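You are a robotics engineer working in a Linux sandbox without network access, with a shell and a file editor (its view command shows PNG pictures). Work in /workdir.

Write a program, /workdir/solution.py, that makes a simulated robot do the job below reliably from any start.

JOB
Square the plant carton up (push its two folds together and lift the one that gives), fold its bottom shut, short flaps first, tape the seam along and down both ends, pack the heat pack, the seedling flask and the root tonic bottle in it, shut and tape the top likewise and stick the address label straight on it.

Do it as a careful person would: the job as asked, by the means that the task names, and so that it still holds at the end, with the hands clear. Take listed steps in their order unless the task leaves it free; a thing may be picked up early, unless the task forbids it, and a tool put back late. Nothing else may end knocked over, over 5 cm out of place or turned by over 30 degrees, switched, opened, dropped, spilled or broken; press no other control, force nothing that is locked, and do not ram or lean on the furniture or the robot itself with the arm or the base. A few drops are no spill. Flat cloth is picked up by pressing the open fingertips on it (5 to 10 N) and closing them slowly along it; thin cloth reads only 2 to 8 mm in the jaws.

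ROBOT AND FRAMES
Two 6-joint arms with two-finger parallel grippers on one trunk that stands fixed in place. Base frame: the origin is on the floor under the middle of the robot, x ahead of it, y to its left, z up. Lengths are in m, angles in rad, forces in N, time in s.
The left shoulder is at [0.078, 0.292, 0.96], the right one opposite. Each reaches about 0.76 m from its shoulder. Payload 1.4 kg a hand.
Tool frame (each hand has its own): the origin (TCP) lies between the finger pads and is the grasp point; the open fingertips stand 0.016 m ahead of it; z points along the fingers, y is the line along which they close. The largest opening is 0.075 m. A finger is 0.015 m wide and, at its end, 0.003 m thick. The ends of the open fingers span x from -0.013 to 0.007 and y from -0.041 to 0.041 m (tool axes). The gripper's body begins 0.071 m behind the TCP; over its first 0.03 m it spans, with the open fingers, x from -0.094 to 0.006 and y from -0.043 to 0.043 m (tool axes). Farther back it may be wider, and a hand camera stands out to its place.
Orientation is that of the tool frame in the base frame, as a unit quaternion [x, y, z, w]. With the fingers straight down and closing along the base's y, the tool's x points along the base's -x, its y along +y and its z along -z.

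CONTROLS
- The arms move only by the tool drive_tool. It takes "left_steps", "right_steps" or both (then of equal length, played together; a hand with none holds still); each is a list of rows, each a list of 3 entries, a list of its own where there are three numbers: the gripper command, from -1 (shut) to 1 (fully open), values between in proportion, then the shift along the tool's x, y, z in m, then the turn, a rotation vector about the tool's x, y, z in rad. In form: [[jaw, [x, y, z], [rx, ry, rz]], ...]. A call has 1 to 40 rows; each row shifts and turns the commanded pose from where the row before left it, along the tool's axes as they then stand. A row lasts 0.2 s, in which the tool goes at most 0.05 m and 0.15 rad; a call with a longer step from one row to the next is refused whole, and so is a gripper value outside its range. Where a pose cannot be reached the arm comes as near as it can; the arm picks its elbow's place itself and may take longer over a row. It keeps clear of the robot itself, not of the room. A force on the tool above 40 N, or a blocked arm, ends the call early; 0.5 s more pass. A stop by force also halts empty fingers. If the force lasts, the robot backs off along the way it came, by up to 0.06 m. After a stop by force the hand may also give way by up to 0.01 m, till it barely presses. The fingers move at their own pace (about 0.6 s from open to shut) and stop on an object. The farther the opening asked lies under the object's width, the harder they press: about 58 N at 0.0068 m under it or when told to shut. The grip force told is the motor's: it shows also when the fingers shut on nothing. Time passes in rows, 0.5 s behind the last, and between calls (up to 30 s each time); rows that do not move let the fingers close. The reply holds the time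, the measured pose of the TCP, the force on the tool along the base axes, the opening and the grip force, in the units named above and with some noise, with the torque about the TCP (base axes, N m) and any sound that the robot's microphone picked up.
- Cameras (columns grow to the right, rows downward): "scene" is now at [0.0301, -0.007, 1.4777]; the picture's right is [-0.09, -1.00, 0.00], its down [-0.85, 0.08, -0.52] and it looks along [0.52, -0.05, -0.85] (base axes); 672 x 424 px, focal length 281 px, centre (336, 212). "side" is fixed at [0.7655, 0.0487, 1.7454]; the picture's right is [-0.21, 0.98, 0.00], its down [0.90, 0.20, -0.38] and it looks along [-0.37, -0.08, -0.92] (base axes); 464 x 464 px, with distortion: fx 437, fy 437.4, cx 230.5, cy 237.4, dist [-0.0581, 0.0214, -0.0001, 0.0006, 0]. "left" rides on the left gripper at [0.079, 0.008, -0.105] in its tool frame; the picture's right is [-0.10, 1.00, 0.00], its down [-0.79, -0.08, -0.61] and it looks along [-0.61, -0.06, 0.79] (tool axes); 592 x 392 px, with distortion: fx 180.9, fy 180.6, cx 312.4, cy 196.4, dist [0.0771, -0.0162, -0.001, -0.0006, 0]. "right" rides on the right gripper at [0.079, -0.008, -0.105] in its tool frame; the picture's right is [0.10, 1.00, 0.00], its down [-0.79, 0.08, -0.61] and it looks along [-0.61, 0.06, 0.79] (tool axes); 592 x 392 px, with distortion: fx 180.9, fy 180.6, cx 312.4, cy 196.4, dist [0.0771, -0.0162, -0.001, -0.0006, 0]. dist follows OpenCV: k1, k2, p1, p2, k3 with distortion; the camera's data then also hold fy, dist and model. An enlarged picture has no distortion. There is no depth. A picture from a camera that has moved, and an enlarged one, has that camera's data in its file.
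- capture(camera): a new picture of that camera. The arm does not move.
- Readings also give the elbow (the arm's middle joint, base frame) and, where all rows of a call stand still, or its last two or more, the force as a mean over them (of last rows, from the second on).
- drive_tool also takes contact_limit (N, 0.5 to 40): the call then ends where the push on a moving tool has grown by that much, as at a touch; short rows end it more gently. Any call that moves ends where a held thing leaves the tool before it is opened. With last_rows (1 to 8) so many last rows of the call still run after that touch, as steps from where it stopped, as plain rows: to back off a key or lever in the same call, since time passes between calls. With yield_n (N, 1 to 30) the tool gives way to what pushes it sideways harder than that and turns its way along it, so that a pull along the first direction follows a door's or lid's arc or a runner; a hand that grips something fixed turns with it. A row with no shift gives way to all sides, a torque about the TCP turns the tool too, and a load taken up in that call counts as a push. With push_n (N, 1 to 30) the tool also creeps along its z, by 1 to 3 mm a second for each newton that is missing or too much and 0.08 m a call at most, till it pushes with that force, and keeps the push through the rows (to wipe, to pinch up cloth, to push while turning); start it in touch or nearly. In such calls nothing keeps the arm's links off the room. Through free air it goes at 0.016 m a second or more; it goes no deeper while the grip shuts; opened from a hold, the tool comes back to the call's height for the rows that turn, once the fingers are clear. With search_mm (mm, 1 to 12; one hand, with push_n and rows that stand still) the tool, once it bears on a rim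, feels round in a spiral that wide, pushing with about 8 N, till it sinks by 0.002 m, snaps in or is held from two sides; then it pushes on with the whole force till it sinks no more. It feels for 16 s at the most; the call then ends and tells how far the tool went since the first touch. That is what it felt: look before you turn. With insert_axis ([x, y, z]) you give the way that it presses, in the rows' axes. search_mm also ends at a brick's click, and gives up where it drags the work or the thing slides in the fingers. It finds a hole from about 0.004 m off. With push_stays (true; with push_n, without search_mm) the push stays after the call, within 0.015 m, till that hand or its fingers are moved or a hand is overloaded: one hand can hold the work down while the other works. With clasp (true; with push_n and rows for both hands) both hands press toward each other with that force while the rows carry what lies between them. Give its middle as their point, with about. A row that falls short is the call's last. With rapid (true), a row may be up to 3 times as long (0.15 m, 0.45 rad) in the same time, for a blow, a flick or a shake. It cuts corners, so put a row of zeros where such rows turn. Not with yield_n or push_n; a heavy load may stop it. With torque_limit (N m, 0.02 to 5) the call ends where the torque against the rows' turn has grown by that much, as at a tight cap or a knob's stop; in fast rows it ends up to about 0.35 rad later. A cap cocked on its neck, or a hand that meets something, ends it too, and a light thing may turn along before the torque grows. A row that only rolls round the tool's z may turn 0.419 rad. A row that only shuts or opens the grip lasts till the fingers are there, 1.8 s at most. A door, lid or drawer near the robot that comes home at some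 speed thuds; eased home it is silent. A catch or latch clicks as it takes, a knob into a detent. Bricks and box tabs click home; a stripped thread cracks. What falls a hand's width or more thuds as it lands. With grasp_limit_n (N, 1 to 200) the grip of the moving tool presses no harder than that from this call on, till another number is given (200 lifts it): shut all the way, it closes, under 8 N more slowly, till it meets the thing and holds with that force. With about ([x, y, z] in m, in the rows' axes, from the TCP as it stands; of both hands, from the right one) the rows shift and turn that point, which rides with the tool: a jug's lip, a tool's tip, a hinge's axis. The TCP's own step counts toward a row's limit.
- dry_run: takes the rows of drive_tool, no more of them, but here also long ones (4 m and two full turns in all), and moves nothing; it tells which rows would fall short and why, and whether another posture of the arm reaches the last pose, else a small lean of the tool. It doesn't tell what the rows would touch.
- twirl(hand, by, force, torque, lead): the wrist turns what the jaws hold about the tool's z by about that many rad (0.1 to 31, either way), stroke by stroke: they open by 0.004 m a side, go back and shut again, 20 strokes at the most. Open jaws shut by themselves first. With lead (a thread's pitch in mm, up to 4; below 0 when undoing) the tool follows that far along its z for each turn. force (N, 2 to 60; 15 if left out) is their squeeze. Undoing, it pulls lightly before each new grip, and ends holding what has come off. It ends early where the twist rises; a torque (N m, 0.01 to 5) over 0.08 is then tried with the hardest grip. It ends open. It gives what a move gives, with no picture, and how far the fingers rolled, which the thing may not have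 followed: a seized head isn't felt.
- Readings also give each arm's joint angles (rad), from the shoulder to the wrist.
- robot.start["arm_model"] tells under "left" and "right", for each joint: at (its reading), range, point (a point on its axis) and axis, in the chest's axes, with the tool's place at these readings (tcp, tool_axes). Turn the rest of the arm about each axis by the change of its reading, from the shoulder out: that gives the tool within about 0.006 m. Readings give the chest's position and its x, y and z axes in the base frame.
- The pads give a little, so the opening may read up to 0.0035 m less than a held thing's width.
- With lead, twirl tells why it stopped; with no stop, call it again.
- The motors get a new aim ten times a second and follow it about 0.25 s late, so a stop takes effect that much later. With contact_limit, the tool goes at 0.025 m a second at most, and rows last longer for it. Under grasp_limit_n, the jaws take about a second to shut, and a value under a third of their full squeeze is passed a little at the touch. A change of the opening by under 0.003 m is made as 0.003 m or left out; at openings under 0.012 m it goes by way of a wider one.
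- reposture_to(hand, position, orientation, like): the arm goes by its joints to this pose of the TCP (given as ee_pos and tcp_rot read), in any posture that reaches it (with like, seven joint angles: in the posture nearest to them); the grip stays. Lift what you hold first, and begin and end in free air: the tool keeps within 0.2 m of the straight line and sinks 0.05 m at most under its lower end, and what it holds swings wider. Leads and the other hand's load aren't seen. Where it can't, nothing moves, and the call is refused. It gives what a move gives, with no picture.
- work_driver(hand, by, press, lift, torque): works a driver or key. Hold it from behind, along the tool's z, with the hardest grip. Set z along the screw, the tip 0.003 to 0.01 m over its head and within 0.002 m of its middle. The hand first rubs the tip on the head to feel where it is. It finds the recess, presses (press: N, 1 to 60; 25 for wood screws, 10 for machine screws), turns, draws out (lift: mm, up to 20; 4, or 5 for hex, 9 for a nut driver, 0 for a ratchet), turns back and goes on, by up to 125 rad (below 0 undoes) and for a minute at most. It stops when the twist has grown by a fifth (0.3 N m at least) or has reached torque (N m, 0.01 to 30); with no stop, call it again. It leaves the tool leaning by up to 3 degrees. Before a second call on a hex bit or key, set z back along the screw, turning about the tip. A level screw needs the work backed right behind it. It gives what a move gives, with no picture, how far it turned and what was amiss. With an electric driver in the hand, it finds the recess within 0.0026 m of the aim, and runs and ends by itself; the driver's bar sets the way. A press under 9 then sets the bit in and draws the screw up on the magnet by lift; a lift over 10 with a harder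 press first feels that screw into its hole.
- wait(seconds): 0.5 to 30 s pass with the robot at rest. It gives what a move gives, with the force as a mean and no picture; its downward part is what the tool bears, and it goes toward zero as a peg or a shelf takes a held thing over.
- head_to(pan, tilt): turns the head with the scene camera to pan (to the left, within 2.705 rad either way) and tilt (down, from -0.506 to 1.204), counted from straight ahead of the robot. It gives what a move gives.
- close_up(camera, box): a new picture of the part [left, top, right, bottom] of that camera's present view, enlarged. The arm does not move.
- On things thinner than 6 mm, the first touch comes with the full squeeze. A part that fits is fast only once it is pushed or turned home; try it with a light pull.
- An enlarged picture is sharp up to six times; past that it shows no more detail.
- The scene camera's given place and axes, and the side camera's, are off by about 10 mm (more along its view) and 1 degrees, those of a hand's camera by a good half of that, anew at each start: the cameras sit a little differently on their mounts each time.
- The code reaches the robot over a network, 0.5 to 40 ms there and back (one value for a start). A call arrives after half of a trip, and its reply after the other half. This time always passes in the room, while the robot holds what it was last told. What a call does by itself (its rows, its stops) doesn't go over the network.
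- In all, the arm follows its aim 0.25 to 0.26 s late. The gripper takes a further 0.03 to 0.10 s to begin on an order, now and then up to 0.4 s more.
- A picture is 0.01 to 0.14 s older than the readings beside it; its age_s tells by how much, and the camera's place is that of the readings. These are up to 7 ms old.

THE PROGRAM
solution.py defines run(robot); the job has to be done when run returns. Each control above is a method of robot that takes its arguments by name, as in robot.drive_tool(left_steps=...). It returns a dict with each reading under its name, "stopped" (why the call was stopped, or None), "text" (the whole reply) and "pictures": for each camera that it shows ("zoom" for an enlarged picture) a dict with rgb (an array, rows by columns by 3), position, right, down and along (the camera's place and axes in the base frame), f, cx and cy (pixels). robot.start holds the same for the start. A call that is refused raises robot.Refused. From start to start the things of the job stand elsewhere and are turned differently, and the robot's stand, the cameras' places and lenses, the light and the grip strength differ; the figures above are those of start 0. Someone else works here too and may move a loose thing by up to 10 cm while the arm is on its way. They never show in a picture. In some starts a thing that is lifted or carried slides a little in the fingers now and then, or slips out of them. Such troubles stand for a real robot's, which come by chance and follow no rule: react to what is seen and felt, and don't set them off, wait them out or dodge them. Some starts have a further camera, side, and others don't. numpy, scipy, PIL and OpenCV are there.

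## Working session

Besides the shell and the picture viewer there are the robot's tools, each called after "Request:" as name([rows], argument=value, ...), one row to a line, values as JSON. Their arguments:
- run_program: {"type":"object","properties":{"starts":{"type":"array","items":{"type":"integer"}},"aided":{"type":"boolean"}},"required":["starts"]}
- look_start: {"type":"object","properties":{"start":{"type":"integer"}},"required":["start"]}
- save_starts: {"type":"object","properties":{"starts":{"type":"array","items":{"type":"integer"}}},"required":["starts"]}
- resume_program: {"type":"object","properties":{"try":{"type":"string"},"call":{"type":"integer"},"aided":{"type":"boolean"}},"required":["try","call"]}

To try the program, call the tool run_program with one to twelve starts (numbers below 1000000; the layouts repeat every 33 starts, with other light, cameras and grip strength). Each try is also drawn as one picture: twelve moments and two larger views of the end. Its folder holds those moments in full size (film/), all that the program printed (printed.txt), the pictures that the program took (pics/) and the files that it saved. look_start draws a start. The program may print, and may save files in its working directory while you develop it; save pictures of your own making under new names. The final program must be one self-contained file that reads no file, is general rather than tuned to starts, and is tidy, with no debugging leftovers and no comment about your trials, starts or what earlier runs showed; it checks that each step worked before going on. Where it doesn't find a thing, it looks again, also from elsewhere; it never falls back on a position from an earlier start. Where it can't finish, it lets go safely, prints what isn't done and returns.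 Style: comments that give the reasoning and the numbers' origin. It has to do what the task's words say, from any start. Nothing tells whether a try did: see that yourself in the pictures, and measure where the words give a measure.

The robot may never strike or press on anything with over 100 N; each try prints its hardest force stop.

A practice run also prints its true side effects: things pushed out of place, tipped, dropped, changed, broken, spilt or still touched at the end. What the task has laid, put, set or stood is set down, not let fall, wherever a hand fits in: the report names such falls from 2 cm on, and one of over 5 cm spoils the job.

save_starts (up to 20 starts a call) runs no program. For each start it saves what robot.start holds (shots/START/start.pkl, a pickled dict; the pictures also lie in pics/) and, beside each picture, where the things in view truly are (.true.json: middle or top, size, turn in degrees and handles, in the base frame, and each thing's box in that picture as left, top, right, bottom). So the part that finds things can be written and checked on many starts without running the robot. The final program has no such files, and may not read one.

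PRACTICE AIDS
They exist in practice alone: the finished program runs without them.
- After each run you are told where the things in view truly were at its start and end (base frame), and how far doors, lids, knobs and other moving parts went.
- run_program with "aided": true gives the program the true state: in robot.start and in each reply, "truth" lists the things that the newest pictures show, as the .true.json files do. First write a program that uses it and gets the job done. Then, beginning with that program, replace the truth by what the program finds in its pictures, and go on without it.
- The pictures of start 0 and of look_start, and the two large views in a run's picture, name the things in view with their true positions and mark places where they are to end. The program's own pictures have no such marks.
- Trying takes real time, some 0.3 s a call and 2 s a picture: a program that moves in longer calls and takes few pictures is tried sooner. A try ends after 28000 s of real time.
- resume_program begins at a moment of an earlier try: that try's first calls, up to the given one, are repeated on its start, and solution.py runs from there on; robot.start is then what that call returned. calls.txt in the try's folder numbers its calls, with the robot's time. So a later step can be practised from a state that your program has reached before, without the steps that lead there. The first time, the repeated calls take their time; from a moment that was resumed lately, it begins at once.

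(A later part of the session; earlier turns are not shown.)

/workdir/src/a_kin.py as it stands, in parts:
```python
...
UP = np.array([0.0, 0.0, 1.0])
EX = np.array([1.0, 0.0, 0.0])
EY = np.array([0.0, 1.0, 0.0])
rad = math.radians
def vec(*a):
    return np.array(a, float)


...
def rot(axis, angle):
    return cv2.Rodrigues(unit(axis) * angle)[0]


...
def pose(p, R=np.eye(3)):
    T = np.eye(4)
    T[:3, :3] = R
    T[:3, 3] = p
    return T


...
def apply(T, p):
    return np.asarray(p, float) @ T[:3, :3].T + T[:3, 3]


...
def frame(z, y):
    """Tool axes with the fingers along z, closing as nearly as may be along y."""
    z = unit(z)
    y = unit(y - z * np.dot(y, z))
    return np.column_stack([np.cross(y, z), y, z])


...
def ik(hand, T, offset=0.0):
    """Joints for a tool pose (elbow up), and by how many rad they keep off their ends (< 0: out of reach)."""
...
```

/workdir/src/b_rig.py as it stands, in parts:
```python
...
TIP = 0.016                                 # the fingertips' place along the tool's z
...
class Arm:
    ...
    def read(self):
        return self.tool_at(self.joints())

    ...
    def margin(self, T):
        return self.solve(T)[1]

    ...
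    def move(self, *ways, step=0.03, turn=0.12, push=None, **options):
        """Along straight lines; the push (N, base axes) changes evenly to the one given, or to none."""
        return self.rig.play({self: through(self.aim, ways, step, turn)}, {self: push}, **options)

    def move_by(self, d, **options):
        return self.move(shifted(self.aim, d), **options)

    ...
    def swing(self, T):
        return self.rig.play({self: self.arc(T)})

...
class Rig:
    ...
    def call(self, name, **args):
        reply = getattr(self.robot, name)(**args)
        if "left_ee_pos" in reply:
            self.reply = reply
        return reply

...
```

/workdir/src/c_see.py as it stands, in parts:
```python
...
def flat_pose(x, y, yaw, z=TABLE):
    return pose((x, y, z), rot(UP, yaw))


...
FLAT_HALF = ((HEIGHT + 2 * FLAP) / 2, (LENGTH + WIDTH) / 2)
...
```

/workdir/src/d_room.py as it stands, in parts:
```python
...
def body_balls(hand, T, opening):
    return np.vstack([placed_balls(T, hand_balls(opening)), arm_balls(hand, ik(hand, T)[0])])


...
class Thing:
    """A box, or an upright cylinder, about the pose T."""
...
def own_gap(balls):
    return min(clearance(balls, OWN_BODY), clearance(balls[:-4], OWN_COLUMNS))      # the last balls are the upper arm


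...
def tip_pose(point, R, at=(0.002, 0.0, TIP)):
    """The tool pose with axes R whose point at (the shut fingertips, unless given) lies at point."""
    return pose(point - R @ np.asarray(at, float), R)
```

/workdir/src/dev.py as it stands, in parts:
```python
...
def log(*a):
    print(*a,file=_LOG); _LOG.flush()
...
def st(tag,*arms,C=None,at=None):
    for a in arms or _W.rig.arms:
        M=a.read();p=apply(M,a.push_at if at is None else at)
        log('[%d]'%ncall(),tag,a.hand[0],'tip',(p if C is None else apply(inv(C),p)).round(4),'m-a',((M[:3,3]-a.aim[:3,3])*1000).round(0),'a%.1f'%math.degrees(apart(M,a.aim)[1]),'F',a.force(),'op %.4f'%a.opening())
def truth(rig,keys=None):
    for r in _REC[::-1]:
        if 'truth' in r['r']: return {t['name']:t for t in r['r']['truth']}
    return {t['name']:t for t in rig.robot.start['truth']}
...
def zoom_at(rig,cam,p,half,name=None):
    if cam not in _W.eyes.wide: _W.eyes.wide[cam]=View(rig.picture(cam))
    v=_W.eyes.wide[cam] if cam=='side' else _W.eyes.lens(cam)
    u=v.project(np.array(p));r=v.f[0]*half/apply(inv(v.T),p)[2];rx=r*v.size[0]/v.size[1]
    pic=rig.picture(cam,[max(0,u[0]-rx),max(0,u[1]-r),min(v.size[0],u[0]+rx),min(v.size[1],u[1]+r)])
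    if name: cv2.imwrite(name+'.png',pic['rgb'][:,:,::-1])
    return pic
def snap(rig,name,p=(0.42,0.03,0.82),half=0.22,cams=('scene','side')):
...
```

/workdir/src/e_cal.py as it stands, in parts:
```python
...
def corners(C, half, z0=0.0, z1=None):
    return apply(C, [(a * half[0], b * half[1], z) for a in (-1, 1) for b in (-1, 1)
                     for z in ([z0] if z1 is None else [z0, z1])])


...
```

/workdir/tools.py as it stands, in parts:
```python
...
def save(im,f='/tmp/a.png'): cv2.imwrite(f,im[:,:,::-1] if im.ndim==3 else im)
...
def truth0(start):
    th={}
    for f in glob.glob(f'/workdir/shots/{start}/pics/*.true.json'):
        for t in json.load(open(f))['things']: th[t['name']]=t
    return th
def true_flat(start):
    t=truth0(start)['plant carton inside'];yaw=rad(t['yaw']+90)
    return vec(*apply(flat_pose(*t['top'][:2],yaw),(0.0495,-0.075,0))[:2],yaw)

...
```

Request:
resume_program(try="runs/025_start17", call=67, aided=true)

```text
start 17: the program ran to its end; ended at 132 s after 40 calls; force stops 0; side effects: mo gun is still touched; picture: runs/026_start17/film.png
truly, at the start (base frame, m): plant carton middle [0.467, 0.049, 0.742], turned -86.0 degrees; heat pack middle [0.593, 0.217, 0.751], turned 60.0 degrees; plant carton inside top [0.418, 0.046, 0.818], turned -86.0 degrees; seedling flask middle [0.442, 0.234, 0.779], turned 173.0 degrees; root tonic bottle middle [0.711, 0.214, 0.781], turned 143.0 degrees; address label middle [0.585, -0.263, 0.815], turned -128.0 degrees; plant carton back bottom flap middle [0.383, -0.106, 0.751], turned to 0.0 degrees (shut 90.0, open 0.0); plant carton front bottom flap middle [0.374, 0.044, 0.742], turned to 0.0 degrees (shut 90.0, open 0.0); plant carton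 left bottom flap middle [0.375, 0.079, 0.748], turned to 0.0 degrees (shut 90.0, open 0.0); plant carton back wall middle [0.477, -0.1, 0.751], turned to 178.0 degrees (shut 90.0, open 0.0); plant carton left wall middle [0.465, 0.085, 0.748], turned to 2.0 degrees (shut 90.0, open 0.0); plant carton back top flap middle [0.57, -0.094, 0.751], turned to 0.0 degrees (shut 90.0, open 0.0); plant carton front top flap middle [0.561, 0.055, 0.742], turned to 0.0 degrees (shut 90.0, open 0.0); plant carton left top flap middle [0.555, 0.09, 0.748], turned to 0.0 degrees (shut 90.0, open 0.0); green tape gun middle [0.517, 0.37, 0.769], turned 1.0 degrees
truly, at the end (base frame, m): plant carton middle [0.467, 0.049, 0.742], turned -86.0 degrees; heat pack middle [0.593, 0.217, 0.751], turned 60.0 degrees; plant carton inside top [0.418, 0.046, 0.818], turned -86.0 degrees; seedling flask middle [0.442, 0.234, 0.779], turned 173.0 degrees; root tonic bottle middle [0.711, 0.214, 0.781], turned 143.0 degrees; address label middle [0.585, -0.263, 0.815], turned -128.0 degrees; green tape gun middle [0.488, 0.061, 0.971], turned -113.0 degrees; plant carton left wall middle [0.465, 0.085, 0.748], turned to 2.0 degrees (shut 90.0, open 0.0); plant carton left top flap middle [0.555, 0.09, 0.748], turned to 0.0 degrees (shut 90.0, open 0.0); plant carton front top flap middle [0.561, 0.055, 0.742], turned to 0.0 degrees (shut 90.0, open 0.0); plant carton left bottom flap middle [0.375, 0.079, 0.748], turned to 0.0 degrees (shut 90.0, open 0.0); plant carton front bottom flap middle [0.374, 0.044, 0.742], turned to 0.0 degrees (shut 90.0, open 0.0); plant carton back wall middle [0.477, -0.1, 0.751], turned to 178.0 degrees (shut 90.0, open 0.0); plant carton back top flap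 middle [0.57, -0.094, 0.751], turned to 0.0 degrees (shut 90.0, open 0.0); plant carton back bottom flap middle [0.383, -0.106, 0.751], turned to 0.0 degrees (shut 90.0, open 0.0); pot deck middle [0.518, -0.595, 0.754], turned -2.0 degrees
truly, parts that move: plant carton back bottom flap turns from 90 (shut) to 0 (open) degrees: 0 at the start, 0 to 0 on the way, 0 at the end; plant carton front bottom flap turns from 90 (shut) to 0 (open) degrees: 0 at the start, 0 to 0 on the way, 0 at the end; plant carton left bottom flap turns from 90 (shut) to 0 (open) degrees: 0 at the start, 0 to 0 on the way, 0 at the end; plant carton back wall turns from 90 (shut) to 0 (open) degrees: 178 at the start, 178 to 178 on the way, 178 at the end; plant carton left wall turns from 90 (shut) to 0 (open) degrees: 2 at the start, 2 to 2 on the way, 2 at the end; plant carton back top flap turns from 90 (shut) to 0 (open) degrees: 0 at the start, 0 to 0 on the way, 0 at the end; plant carton front top flap turns from 90 (shut) to 0 (open) degrees: 0 at the start, 0 to 0 on the way, 0 at the end; plant carton left top flap turns from 90 (shut) to 0 (open) degrees: 0 at the start, 0 to 0 on the way, 0 at the end
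```

```bash
cd /workdir; R=$(./last); cat $R/log.txt; ./mont 2 900 $R/s_*.png
```

```text
[69] down l tip [0.2399 0.5965 0.7542] m-a [-3. -1.  5.] a0.3 F [-1.6 -4.1  5.5] op 0.0218
   G [0.297, 0.572, 0.769] -35.0 0 [[0.21, 0.612, 0.769]]
margin 0.6062689648710702
[79] at l tip [0.2492 0.5914 0.7494] m-a [ 0. -1.  0.] a0.4 F [-1.3 -3.   1.1] op 0.0745
[82] grip l tip [0.2494 0.5923 0.7496] m-a [1. 0. 1.] a0.4 F [-1.5 -3.2  1.7] op 0.0218
[83] up l tip [0.2505 0.588  0.9478] m-a [ 2. -4. -1.] a0.8 F [ 1.6 -1.  -8.1] op 0.0218
   G [0.297, 0.572, 0.966] -35.0 1 [[0.211, 0.612, 0.967]]
[90] above l tip [ 0.4479 -0.0594  0.7833] m-a [-1.  0. -1.] a0.4 F [ 0.5  0.  -8. ] op 0.0218
   G [0.439, -0.061, 0.935] -111.0 90 [[0.457, -0.017, 1.018]]
CKPT above 92
[93] touch l tip [ 0.448  -0.0598  0.7669] m-a [-1.  0.  2.] a0.3 F [ 0.5 -0.8 -2.1] op 0.0218
[94] press l tip [ 0.4457 -0.0551  0.7604] m-a [-2.  2. -4.] a1.0 F [ 2.4 -1.7  2.8] op 0.0218
[97] roll l tip [ 0.4579 -0.0298  0.761 ] m-a [-1.  1. -4.] a0.8 F [ 2.8 -3.6 -1.8] op 0.0218
[98] roll l tip [ 0.4693 -0.0045  0.7607] m-a [-0. -1. -4.] a0.7 F [ 4.  -3.4 -1.9] op 0.0218
[99] roll l tip [0.4853 0.032  0.7596] m-a [ 1. -1. -5.] a0.5 F [ 4.6 -4.2 -6.1] op 0.0218
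   T  [0.467, 0.049, 0.742] -86.0 0 {'Kb': 0.0, 'Kt': 0.0, 'bw': 178.0, 'Fb': 0.0, 'Ft': 0.0, 'Lb': 0.0, 'Lt': 0.0, 'lw': 2.0}
CKPT rolled 101
[102] lift l tip [0.4819 0.0338 0.7903] m-a [ 0. -0. -5.] a1.3 F [ 0.3 -1.6 -9.3] op 0.0218
   T  [0.467, 0.049, 0.742] -86.0 0 {'Kb': 0.0, 'Kt': 0.0, 'bw': 178.0, 'Fb': 0.0, 'Ft': 0.0, 'Lb': 0.0, 'Lt': 0.0, 'lw': 2.0}
[105] lift l tip [0.4932 0.0638 0.818 ] m-a [ 0.  2. -7.] a1.3 F [ 0.8 -1.1 -8.1] op 0.0218
   T  [0.467, 0.049, 0.742] -86.0 0 {'Kb': 0.0, 'Kt': 0.0, 'bw': 178.0, 'Fb': 0.0, 'Ft': 0.0, 'Lb': 0.0, 'Lt': 0.0, 'lw': 2.0}
time: 131.9
left_ee_pos: [0.5129, 0.0914, 1.0046]
left_tcp_rot: [-0.002, 0.727, -0.261, 0.635]
left_contact_force: [0.8, -1.1, -8.1]
left_wrist_torque: [0.09, -0.21, 0.06]
left_opening: 0.0218
left_gripper_force: 54.8
left_joint angles: [0.403, 0.176, 0.0, 2.325, -0.873, 1.587, 0.393]
left_elbow: [0.121, 0.2741, 1.2199]
right_ee_pos: [0.2544, -0.5457, 1.008]
right_tcp_rot: [0.433, 0.893, -0.052, 0.11]
right_contact_force: [-0.7, 1.2, -1.2]
right_wrist_torque: [-0.1, -0.03, -0.06]
right_opening: 0.0751
right_gripper_force: 0.1
right_joint angles: [-0.902, 0.105, 0.0, 1.59, 1.203, 1.569, 0.0]
right_elbow: [0.0889, -0.337, 1.223]
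left joints allow a turn about the tool's z of: [2.443, -1.571]
chest position: [-0.0, 0.0, 0.96]
chest axes: [[1.0, 0.0, -0.0001], [0.0, 1.0, 0.0], [0.0001, 0.0, 1.0]]
head pan, tilt: [-0.148, 1.068]
```

View /tmp/a.png

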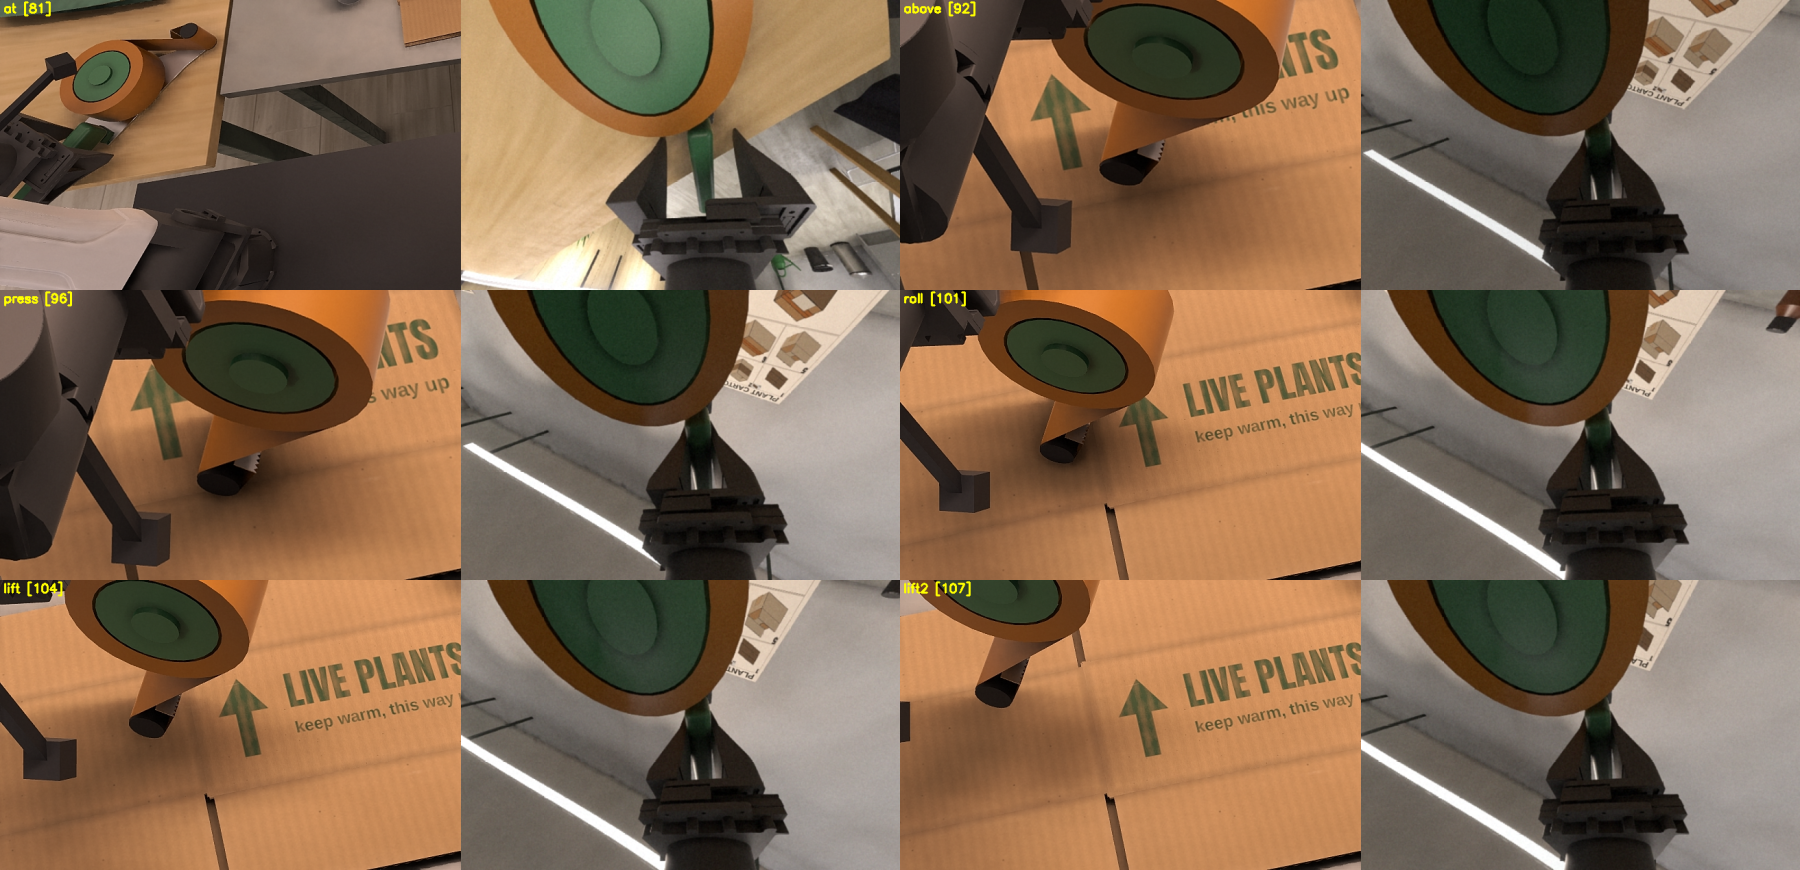

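```bash
cd /workdir; cat > exp/e22.py <<'E'
RC=vec(0.236,-0.033,0)
def gun_at(c,s,al):
    g=-UP*math.cos(al)+s*math.sin(al);n=-s*math.cos(al)-UP*math.sin(al)
    R=np.column_stack([g,n,np.cross(g,n)])
    return pose(c-R@RC,R)
def main(w):
    rig,eyes=w.rig,w.eyes
    L,R=rig.arms
    flip=pose((0.04,0,-0.004),frame(-UP,-EY))
    s=vec(math.cos(1.2),math.sin(1.2),0);c=vec(0.45,-0.06,0.7525+0.012)
    def T(t,h,al): return gun_at(c+t*s+h*UP,s,rad(al))@flip
    zoom_at(rig,'scene',c+0.03*UP,0.04,'z0');zoom_at(rig,'side',c+0.03*UP,0.05,'z1')
    for al,F,d in ((-20,12,1),(10,10,1),(-50,10,1),(25,10,-1),(-10,20,1)):
        t0=-0.05*d
        L.move(T(t0,0.02,al));L.move(T(t0,0,al),step=0.005);L.move(L.aim,push=-F*UP);st('press',L);rig.call('wait',seconds=1)
        L.move(T(t0+0.08*d,0,al),step=0.01,push=-F*UP);st('roll',L)
        L.move(T(t0+0.08*d,0.02,al),step=0.01);snap(rig,'a%d_%d'%(al,F),c,0.09,('scene',));log(truth(rig)['green tape gun'], [l for l in rig.reply['text'].split('\n') if 'sound' in l])
E
./mk exp/e22.py 26 above
```

```text
resume try runs/026_start17 call 92
```

Request:
resume_program(try="runs/026_start17", call=92, aided=true)

```text
start 17: the program ran to its end; ended at 172 s after 37 calls; force stops 0; side effects: mo gun is still touched; picture: runs/027_start17/film.png
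truly, at the start (base frame, m): plant carton middle [0.467, 0.049, 0.742], turned -86.0 degrees; heat pack middle [0.593, 0.217, 0.751], turned 60.0 degrees; plant carton inside top [0.418, 0.046, 0.818], turned -86.0 degrees; seedling flask middle [0.442, 0.234, 0.779], turned 173.0 degrees; root tonic bottle middle [0.711, 0.214, 0.781], turned 143.0 degrees; address label middle [0.585, -0.263, 0.815], turned -128.0 degrees; plant carton back bottom flap middle [0.383, -0.106, 0.751], turned to 0.0 degrees (shut 90.0, open 0.0); plant carton front bottom flap middle [0.374, 0.044, 0.742], turned to 0.0 degrees (shut 90.0, open 0.0); plant carton left bottom flap middle [0.375, 0.079, 0.748], turned to 0.0 degrees (shut 90.0, open 0.0); plant carton back wall middle [0.477, -0.1, 0.751], turned to 178.0 degrees (shut 90.0, open 0.0); plant carton left wall middle [0.465, 0.085, 0.748], turned to 2.0 degrees (shut 90.0, open 0.0); plant carton back top flap middle [0.57, -0.094, 0.751], turned to 0.0 degrees (shut 90.0, open 0.0); plant carton front top flap middle [0.561, 0.055, 0.742], turned to 0.0 degrees (shut 90.0, open 0.0); plant carton left top flap middle [0.555, 0.09, 0.748], turned to 0.0 degrees (shut 90.0, open 0.0); green tape gun middle [0.517, 0.37, 0.769], turned 1.0 degrees
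truly, at the end (base frame, m): plant carton middle [0.467, 0.05, 0.742], turned -86.0 degrees; heat pack middle [0.593, 0.217, 0.751], turned 60.0 degrees; plant carton inside top [0.418, 0.047, 0.818], turned -86.0 degrees; seedling flask middle [0.442, 0.234, 0.779], turned 173.0 degrees; root tonic bottle middle [0.711, 0.214, 0.781], turned 143.0 degrees; address label middle [0.585, -0.263, 0.815], turned -128.0 degrees; green tape gun middle [0.439, -0.055, 0.918], turned -139.0 degrees; plant carton back wall middle [0.477, -0.1, 0.751], turned to 178.0 degrees (shut 90.0, open 0.0); plant carton back bottom flap middle [0.383, -0.106, 0.751], turned to 0.4 degrees (shut 90.0, open 0.0); plant carton left wall middle [0.465, 0.085, 0.748], turned to 2.0 degrees (shut 90.0, open 0.0); plant carton back top flap middle [0.57, -0.094, 0.751], turned to 0.0 degrees (shut 90.0, open 0.0); plant carton front bottom flap middle [0.374, 0.044, 0.742], turned to 0.0 degrees (shut 90.0, open 0.0); plant carton left bottom flap middle [0.375, 0.079, 0.748], turned to 0.0 degrees (shut 90.0, open 0.0); plant carton front top flap middle [0.561, 0.055, 0.742], turned to 0.1 degrees (shut 90.0, open 0.0); plant carton left top flap middle [0.555, 0.09, 0.748], turned to 0.0 degrees (shut 90.0, open 0.0); label feeder middle [0.605, -0.279, 0.777], turned -128.0 degrees
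truly, parts that move: plant carton back bottom flap turns from 90 (shut) to 0 (open) degrees: 0 at the start, 0 to 0.4 on the way, 0.4 at the end; plant carton front bottom flap turns from 90 (shut) to 0 (open) degrees: 0 at the start, 0 to 0 on the way, 0 at the end; plant carton left bottom flap turns from 90 (shut) to 0 (open) degrees: 0 at the start, 0 to 0 on the way, 0 at the end; plant carton back wall turns from 90 (shut) to 0 (open) degrees: 178 at the start, 178 to 178 on the way, 178 at the end; plant carton left wall turns from 90 (shut) to 0 (open) degrees: 2 at the start, 2 to 2 on the way, 2 at the end; plant carton back top flap turns from 90 (shut) to 0 (open) degrees: 0 at the start, 0 to 0 on the way, 0 at the end; plant carton front top flap turns from 90 (shut) to 0 (open) degrees: 0 at the start, 0 to 0.2 on the way, 0.1 at the end; plant carton left top flap turns from 90 (shut) to 0 (open) degrees: 0 at the start, 0 to 0 on the way, 0 at the end
```

```bash
cd /workdir; R=$(./last); cat $R/log.txt | cut -c1-220; ./mont 3 520 $R/z?.png $R/s_*.png
```

```text
[97] press l tip [ 0.4272 -0.0984  0.7572] m-a [-2.  3. -7.] a1.7 F [-2.1  0.8 10.7] op 0.0218
[99] roll l tip [ 0.4525 -0.0364  0.7579] m-a [-3. -2. -8.] a1.8 F [ 3.2 -4.8  1.6] op 0.0218
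{'name': 'green tape gun', 'centre': [0.452, -0.037, 0.933], 'size': [0.307, 0.125, 0.058], 'yaw': -113.0, 'tilt': 90, 'foot_top_z': [0.767, 1.098], 'handles': [[0.47, 0.008, 1.014]]} []
[104] press l tip [ 0.4297 -0.1004  0.7592] m-a [-1.  1. -7.] a1.7 F [-0.7  1.8  7.9] op 0.0218
[106] roll l tip [ 0.4602 -0.0347  0.7605] m-a [-1. -4. -4.] a1.0 F [ 1.4 -4.4  2.4] op 0.0218
{'name': 'green tape gun', 'centre': [0.422, -0.105, 0.905], 'size': [0.307, 0.125, 0.058], 'yaw': 72.0, 'tilt': 89, 'foot_top_z': [0.741, 1.069], 'handles': [[0.423, -0.108, 1.0]]} []
[111] press l tip [ 0.4315 -0.1037  0.7549] m-a [ 1. -0. -8.] a1.2 F [-0.9  0.6  9.1] op 0.0218
[113] roll l tip [ 0.4515 -0.0332  0.7567] m-a [-4. -2. -9.] a1.6 F [ 1.5 -2.5  0.5] op 0.0218
{'name': 'green tape gun', 'centre': [0.477, 0.037, 0.907], 'size': [0.307, 0.125, 0.058], 'yaw': -114.0, 'tilt': 88, 'foot_top_z': [0.761, 1.054], 'handles': [[0.51, 0.114, 0.953]]} []
[118] press l tip [ 0.4652 -0.0101  0.7602] m-a [-1.  0. -6.] a1.2 F [-0.6  0.7  8.6] op 0.0218
[120] roll l tip [ 0.4387 -0.0714  0.7594] m-a [  3.   6. -11.] a3.6 F [-2.1  8.4  6.5] op 0.0218
{'name': 'green tape gun', 'centre': [0.395, -0.182, 0.878], 'size': [0.307, 0.125, 0.058], 'yaw': 71.0, 'tilt': 89, 'foot_top_z': [0.713, 1.043], 'handles': [[0.386, -0.21, 0.968]]} []
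  !! call 125 drive_tool stopped in row 5 (left hand): the arm was blocked; the commanded pose is now the measured one []
[125] press l tip [ 0.4343 -0.0993  0.7594] m-a [0. 0. 0.] a0.0 F [-0.6  0.6  1. ] op 0.0218
  !! call 127 drive_tool stopped in row 8 (left hand): the arm was blocked; the commanded pose is now the measured one []
[127] roll l tip [ 0.45   -0.0459  0.76  ] m-a [0. 0. 0.] a0.0 F [-1.4  0.4  0.1] op 0.0218
{'name': 'green tape gun', 'centre': [0.439, -0.055, 0.918], 'size': [0.307, 0.125, 0.058], 'yaw': -139.0, 'tilt': 86, 'foot_top_z': [0.756, 1.079], 'handles': [[0.455, -0.03, 1.008]]} []
```

View /tmp/a.png

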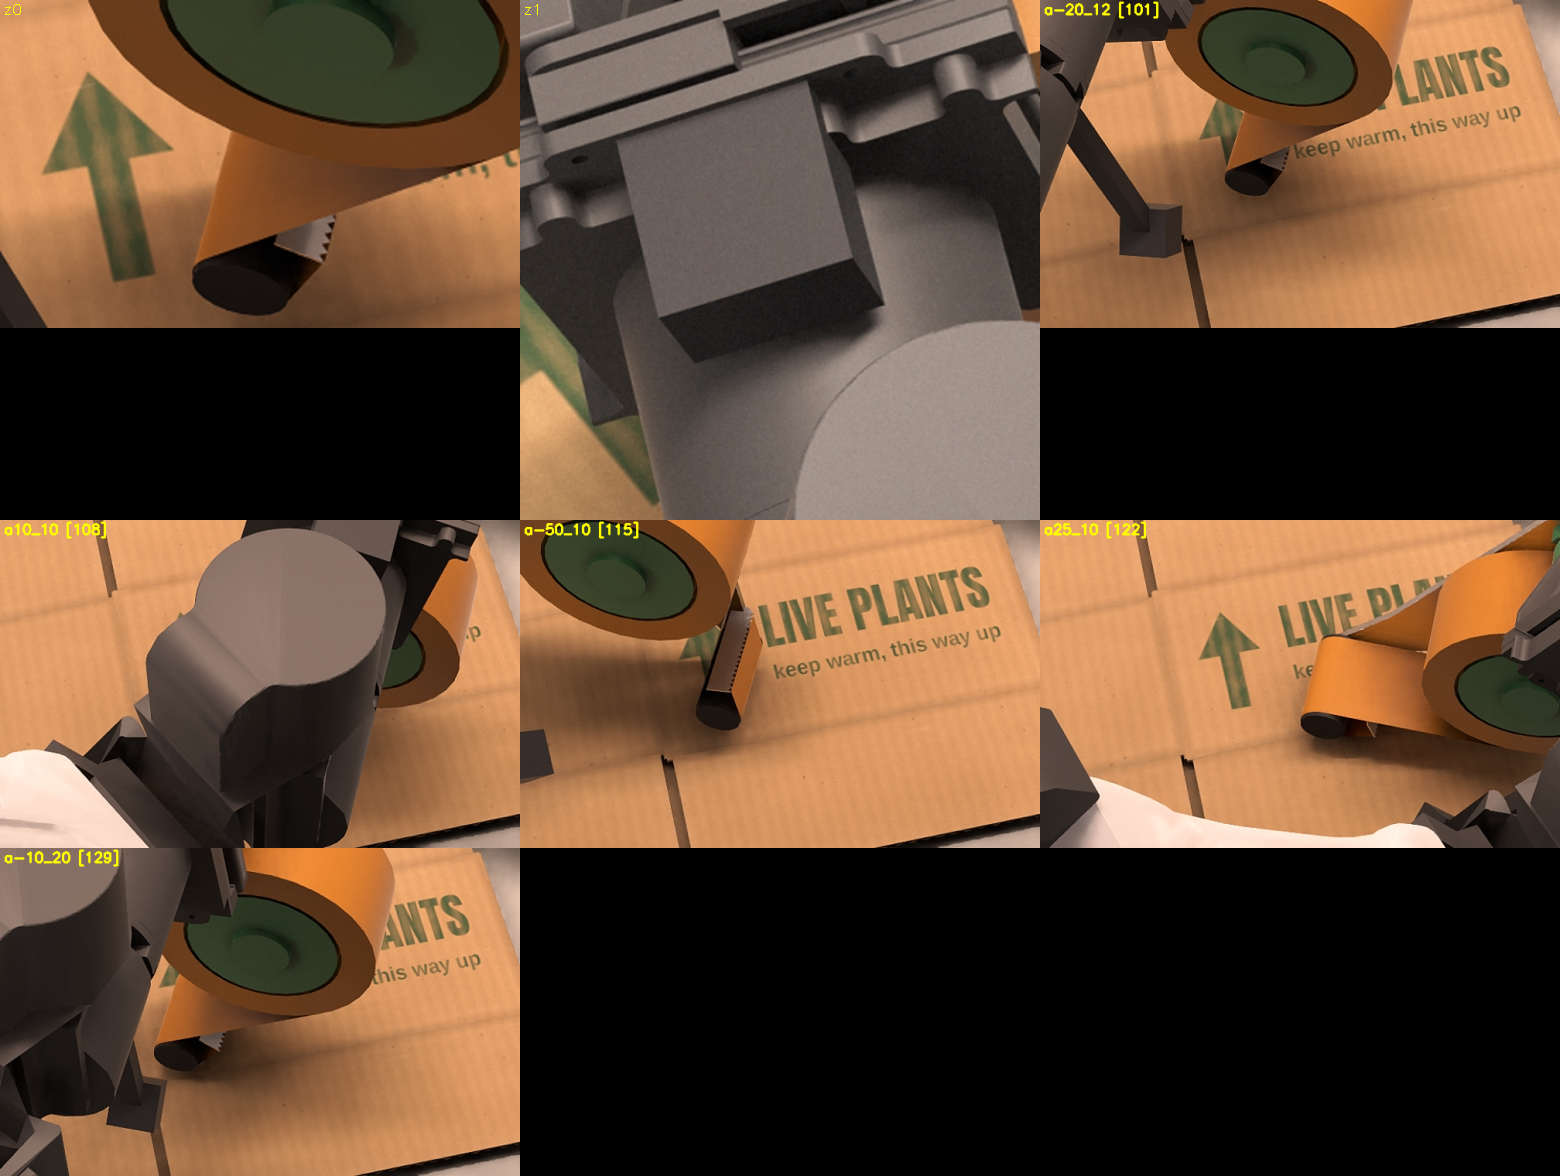

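```bash
cd /workdir; cat > exp/e22.py <<'E'
RC=vec(0.236,-0.033,0)
def gun_at(c,s,al):
    g=-UP*math.cos(al)+s*math.sin(al);n=-s*math.cos(al)-UP*math.sin(al)
    R=np.column_stack([g,n,np.cross(g,n)])
    return pose(c-R@RC,R)
def main(w):
    rig,eyes=w.rig,w.eyes
    L,R=rig.arms
    flip=pose((0.04,0,-0.004),frame(-UP,-EY))
    C=flat_pose(*w.flat)
    s=C[:3,0];c=apply(C,(0,0.11,0.0095+0.012))
    def T(t,h,al): return gun_at(c+t*s+h*UP,s,rad(al))@flip
    L.move_by(0.05*UP);L.swing(T(-0.02,0.07,-20))
    for al,F,t0,t1 in ((-20,8,-0.01,0.05),(20,8,-0.05,0.03),(20,8,0.0,0.1)):
        log([round(L.margin(T(t,0,al)),2) for t in (t0,t1)])
        L.move(T(t0,0.02,al));L.move(T(t0,0,al),step=0.005);L.move(L.aim,push=-F*UP);st('press',L);rig.call('wait',seconds=1)
        L.move(T(t1,0,al),step=0.01,push=-F*UP);st('roll',L)
        L.move(T(t1,0.02,al),step=0.01);snap(rig,'a%d_%d'%(al,F),c,0.09,('scene','side'));log(truth(rig)['green tape gun'], [l for l in rig.reply['text'].split('\n') if 'sound' in l])
E
./mk exp/e22.py 26 above
```

```text
resume try runs/026_start17 call 92
```

Request:
resume_program(try="runs/026_start17", call=92, aided=true)

```text
start 17: the program ran to its end; ended at 153 s after 26 calls; force stops 0; side effects: mo gun is still touched; picture: runs/028_start17/film.png
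truly, at the start (base frame, m): plant carton middle [0.467, 0.049, 0.742], turned -86.0 degrees; heat pack middle [0.593, 0.217, 0.751], turned 60.0 degrees; plant carton inside top [0.418, 0.046, 0.818], turned -86.0 degrees; seedling flask middle [0.442, 0.234, 0.779], turned 173.0 degrees; root tonic bottle middle [0.711, 0.214, 0.781], turned 143.0 degrees; address label middle [0.585, -0.263, 0.815], turned -128.0 degrees; plant carton back bottom flap middle [0.383, -0.106, 0.751], turned to 0.0 degrees (shut 90.0, open 0.0); plant carton front bottom flap middle [0.374, 0.044, 0.742], turned to 0.0 degrees (shut 90.0, open 0.0); plant carton left bottom flap middle [0.375, 0.079, 0.748], turned to 0.0 degrees (shut 90.0, open 0.0); plant carton back wall middle [0.477, -0.1, 0.751], turned to 178.0 degrees (shut 90.0, open 0.0); plant carton left wall middle [0.465, 0.085, 0.748], turned to 2.0 degrees (shut 90.0, open 0.0); plant carton back top flap middle [0.57, -0.094, 0.751], turned to 0.0 degrees (shut 90.0, open 0.0); plant carton front top flap middle [0.561, 0.055, 0.742], turned to 0.0 degrees (shut 90.0, open 0.0); plant carton left top flap middle [0.555, 0.09, 0.748], turned to 0.0 degrees (shut 90.0, open 0.0); green tape gun middle [0.517, 0.37, 0.769], turned 1.0 degrees
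truly, at the end (base frame, m): plant carton middle [0.467, 0.049, 0.742], turned -86.0 degrees; heat pack middle [0.593, 0.217, 0.751], turned 60.0 degrees; plant carton inside top [0.418, 0.046, 0.818], turned -86.0 degrees; seedling flask middle [0.442, 0.234, 0.779], turned 173.0 degrees; root tonic bottle middle [0.711, 0.214, 0.781], turned 143.0 degrees; address label middle [0.585, -0.263, 0.815], turned -128.0 degrees; green tape gun middle [0.464, 0.082, 0.899], turned 1.0 degrees; plant carton left wall middle [0.465, 0.084, 0.748], turned to 2.0 degrees (shut 90.0, open 0.0); plant carton left bottom flap middle [0.375, 0.079, 0.748], turned to 0.0 degrees (shut 90.0, open 0.0); plant carton left top flap middle [0.555, 0.09, 0.748], turned to 0.4 degrees (shut 90.0, open 0.0); plant carton front bottom flap middle [0.374, 0.044, 0.742], turned to 0.0 degrees (shut 90.0, open 0.0); plant carton front top flap middle [0.561, 0.055, 0.742], turned to -0.0 degrees (shut 90.0, open 0.0); plant carton back wall middle [0.477, -0.1, 0.751], turned to 178.0 degrees (shut 90.0, open 0.0); plant carton back bottom flap middle [0.383, -0.106, 0.751], turned to 0.0 degrees (shut 90.0, open 0.0); plant carton back top flap middle [0.57, -0.094, 0.751], turned to 0.0 degrees (shut 90.0, open 0.0); pot deck middle [0.518, -0.595, 0.754], turned -2.0 degrees
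truly, parts that move: plant carton back bottom flap turns from 90 (shut) to 0 (open) degrees: 0 at the start, 0 to 0 on the way, 0 at the end; plant carton front bottom flap turns from 90 (shut) to 0 (open) degrees: 0 at the start, 0 to 0 on the way, 0 at the end; plant carton left bottom flap turns from 90 (shut) to 0 (open) degrees: 0 at the start, 0 to 0 on the way, 0 at the end; plant carton back wall turns from 90 (shut) to 0 (open) degrees: 178 at the start, 178 to 178 on the way, 178 at the end; plant carton left wall turns from 90 (shut) to 0 (open) degrees: 2 at the start, 2 to 2 on the way, 2 at the end; plant carton back top flap turns from 90 (shut) to 0 (open) degrees: 0 at the start, 0 to 0 on the way, 0 at the end; plant carton front top flap turns from 90 (shut) to 0 (open) degrees: 0 at the start, 0 to 0 on the way, -0 at the end; plant carton left top flap turns from 90 (shut) to 0 (open) degrees: 0 at the start, 0 to 0.4 on the way, 0.4 at the end
```

```bash
cd /workdir; R=$(./last); cat $R/log.txt | cut -c1-220; ./mont 1 900 $R/s_*.png
```

```text
[np.float64(0.12), np.float64(0.1)]
[97] press l tip [0.4603 0.0879 0.7554] m-a [ 1.  1. -7.] a0.7 F [-1.   0.2  6.1] op 0.0218
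[99] roll l tip [0.5043 0.091  0.7558] m-a [-4. -1. -8.] a3.7 F [-9.6  1.   4.3] op 0.0218
{'name': 'green tape gun', 'centre': [0.511, 0.085, 0.927], 'size': [0.307, 0.125, 0.058], 'yaw': -175.0, 'tilt': 91, 'foot_top_z': [0.761, 1.093], 'handles': [[0.562, 0.089, 1.007]]} []
[np.float64(0.08), np.float64(0.19)]
[105] press l tip [0.4195 0.0868 0.7558] m-a [ 1.  0. -4.] a1.3 F [0.9 0.1 7. ] op 0.0218
[107] roll l tip [0.4949 0.0883 0.7554] m-a [-2. -1. -4.] a1.4 F [-5.8 -0.1  5.7] op 0.0218
{'name': 'green tape gun', 'centre': [0.395, 0.078, 0.899], 'size': [0.307, 0.125, 0.058], 'yaw': 1.0, 'tilt': 91, 'foot_top_z': [0.733, 1.064], 'handles': [[0.381, 0.078, 0.993]]} []
[np.float64(0.18), np.float64(0.14)]
[113] press l tip [0.4696 0.0879 0.7553] m-a [ 1. -0. -5.] a0.9 F [0.4 0.4 5. ] op 0.0218
[115] roll l tip [0.5657 0.0931 0.7547] m-a [-2. -0. -5.] a1.2 F [-7.7 -0.6  5. ] op 0.0218
{'name': 'green tape gun', 'centre': [0.464, 0.082, 0.899], 'size': [0.307, 0.125, 0.058], 'yaw': 1.0, 'tilt': 91, 'foot_top_z': [0.733, 1.065], 'handles': [[0.451, 0.082, 0.993]]} []
```

View /tmp/a.png

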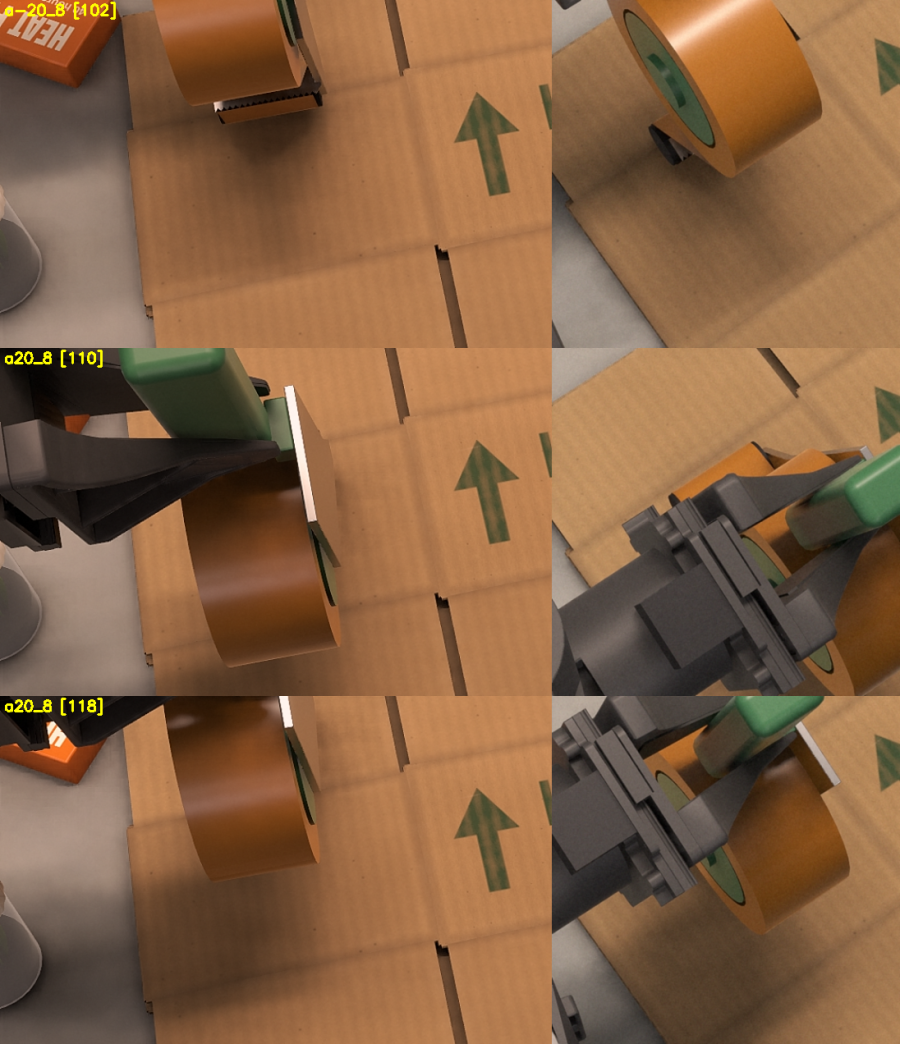

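```bash
cd /workdir
python3 - <<'E'
exec(open('tools.py').read())
for op in (0,0.04):
 for y in (-0.08,0.0,0.1):
  for x in (0.30,0.33,0.35,0.37,0.39):
    out=[]
    for hd in (10,0,-10,-20,-30,-40):
        best=99
        for p in range(24,70,1):
            R=rot(UP,rad(hd))@rot(EY,rad(p))@frame(EX,UP)
            T=tip_pose(vec(x,y,0.746),R,(0.002,-op/2,TIP))
            if ik('left',T)[1]>0.06 and own_gap(body_balls('left',T,op))>0.02: best=p;break
        out.append(best)
    print(op,y,x,out)
E
```

```text
0 -0.08 0.3 [55, 57, 58, 59, 61, 66]
0 -0.08 0.33 [47, 50, 52, 52, 52, 51]
0 -0.08 0.35 [41, 44, 46, 47, 46, 44]
0 -0.08 0.37 [30, 36, 39, 39, 38, 37]
0 -0.08 0.39 [24, 28, 31, 33, 34, 34]
0 0.0 0.3 [55, 57, 58, 59, 61, 66]
0 0.0 0.33 [47, 50, 52, 52, 52, 51]
0 0.0 0.35 [41, 44, 46, 47, 46, 44]
0 0.0 0.37 [30, 36, 39, 39, 38, 38]
0 0.0 0.39 [24, 29, 33, 35, 36, 35]
0 0.1 0.3 [55, 57, 58, 59, 61, 66]
0 0.1 0.33 [47, 50, 52, 52, 52, 51]
0 0.1 0.35 [41, 44, 46, 47, 46, 44]
0 0.1 0.37 [30, 36, 39, 39, 40, 40]
0 0.1 0.39 [27, 32, 35, 37, 38, 37]
0.04 -0.08 0.3 [49, 51, 52, 53, 53, 52]
0.04 -0.08 0.33 [41, 44, 45, 46, 46, 44]
0.04 -0.08 0.35 [35, 38, 40, 40, 40, 37]
0.04 -0.08 0.37 [25, 30, 33, 33, 32, 32]
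0.04 -0.08 0.39 [24, 24, 27, 29, 30, 29]
0.04 0.0 0.3 [49, 51, 52, 53, 53, 52]
0.04 0.0 0.33 [41, 44, 45, 46, 46, 44]
0.04 0.0 0.35 [35, 38, 40, 40, 40, 37]
0.04 0.0 0.37 [25, 30, 33, 33, 33, 34]
0.04 0.0 0.39 [24, 25, 28, 30, 31, 31]
0.04 0.1 0.3 [49, 51, 52, 53, 53, 52]
0.04 0.1 0.33 [41, 44, 45, 46, 46, 44]
0.04 0.1 0.35 [35, 38, 40, 40, 40, 37]
0.04 0.1 0.37 [26, 30, 33, 34, 35, 35]
0.04 0.1 0.39 [24, 28, 31, 33, 33, 33]
```

```bash
cd /workdir; cat >> tools.py <<'E'
def things0(start):
    t=truth0(start);out={}
    for k in ('heat pack','seedling flask','root tonic bottle','label feeder','address label','green tape gun'):
        if k in t: out[k]=Thing(flat_pose(*t[k]['centre'][:2],rad(t[k]['yaw']),t[k]['centre'][2]),np.array(t[k]['size'])/2,k[0] in 'sr')
    return out
E
python3 - <<'E'
exec(open('tools.py').read())
S=0.004
ims=[]
for s in range(33):
    im=np.full((150,270,3),255,np.uint8)
    def px(p): return np.stack([(0.62-p[...,1])/S,(0.80-p[...,0])/S],-1).round().astype(np.int32)
    try: f=true_flat(s);cv2.fillConvexPoly(im,cv2.convexHull(px(corners(flat_pose(*f),FLAT_HALF))),(220,180,120))
    except KeyError: pass
    for k,t in things0(s).items():
        col={'h':(255,100,0),'s':(0,150,255),'r':(120,60,0),'l':(0,0,0),'a':(200,200,200),'g':(0,160,0)}[k[0]]
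        if t.is_round: cv2.circle(im,tuple(px(t.T[:3,3]).tolist()),int(t.half[0]/S),col,-1)
        else: cv2.polylines(im,[cv2.convexHull(px(corners(t.T,t.half)))],1,col,2)
    for x in (0.37,0.64): im[int((0.8-x)/S),::3]=0
    im[::3,int(0.62/S)]=0;im[-1]=0;im[:,-1]=0
    cv2.putText(im,str(s),(3,145),0,0.5,(255,0,0),1);ims.append(im)
ims+=[ims[0]*0]*3
save(np.vstack([np.hstack(ims[i:i+6]) for i in range(0,36,6)]))
E
```

```text
(no output)
```

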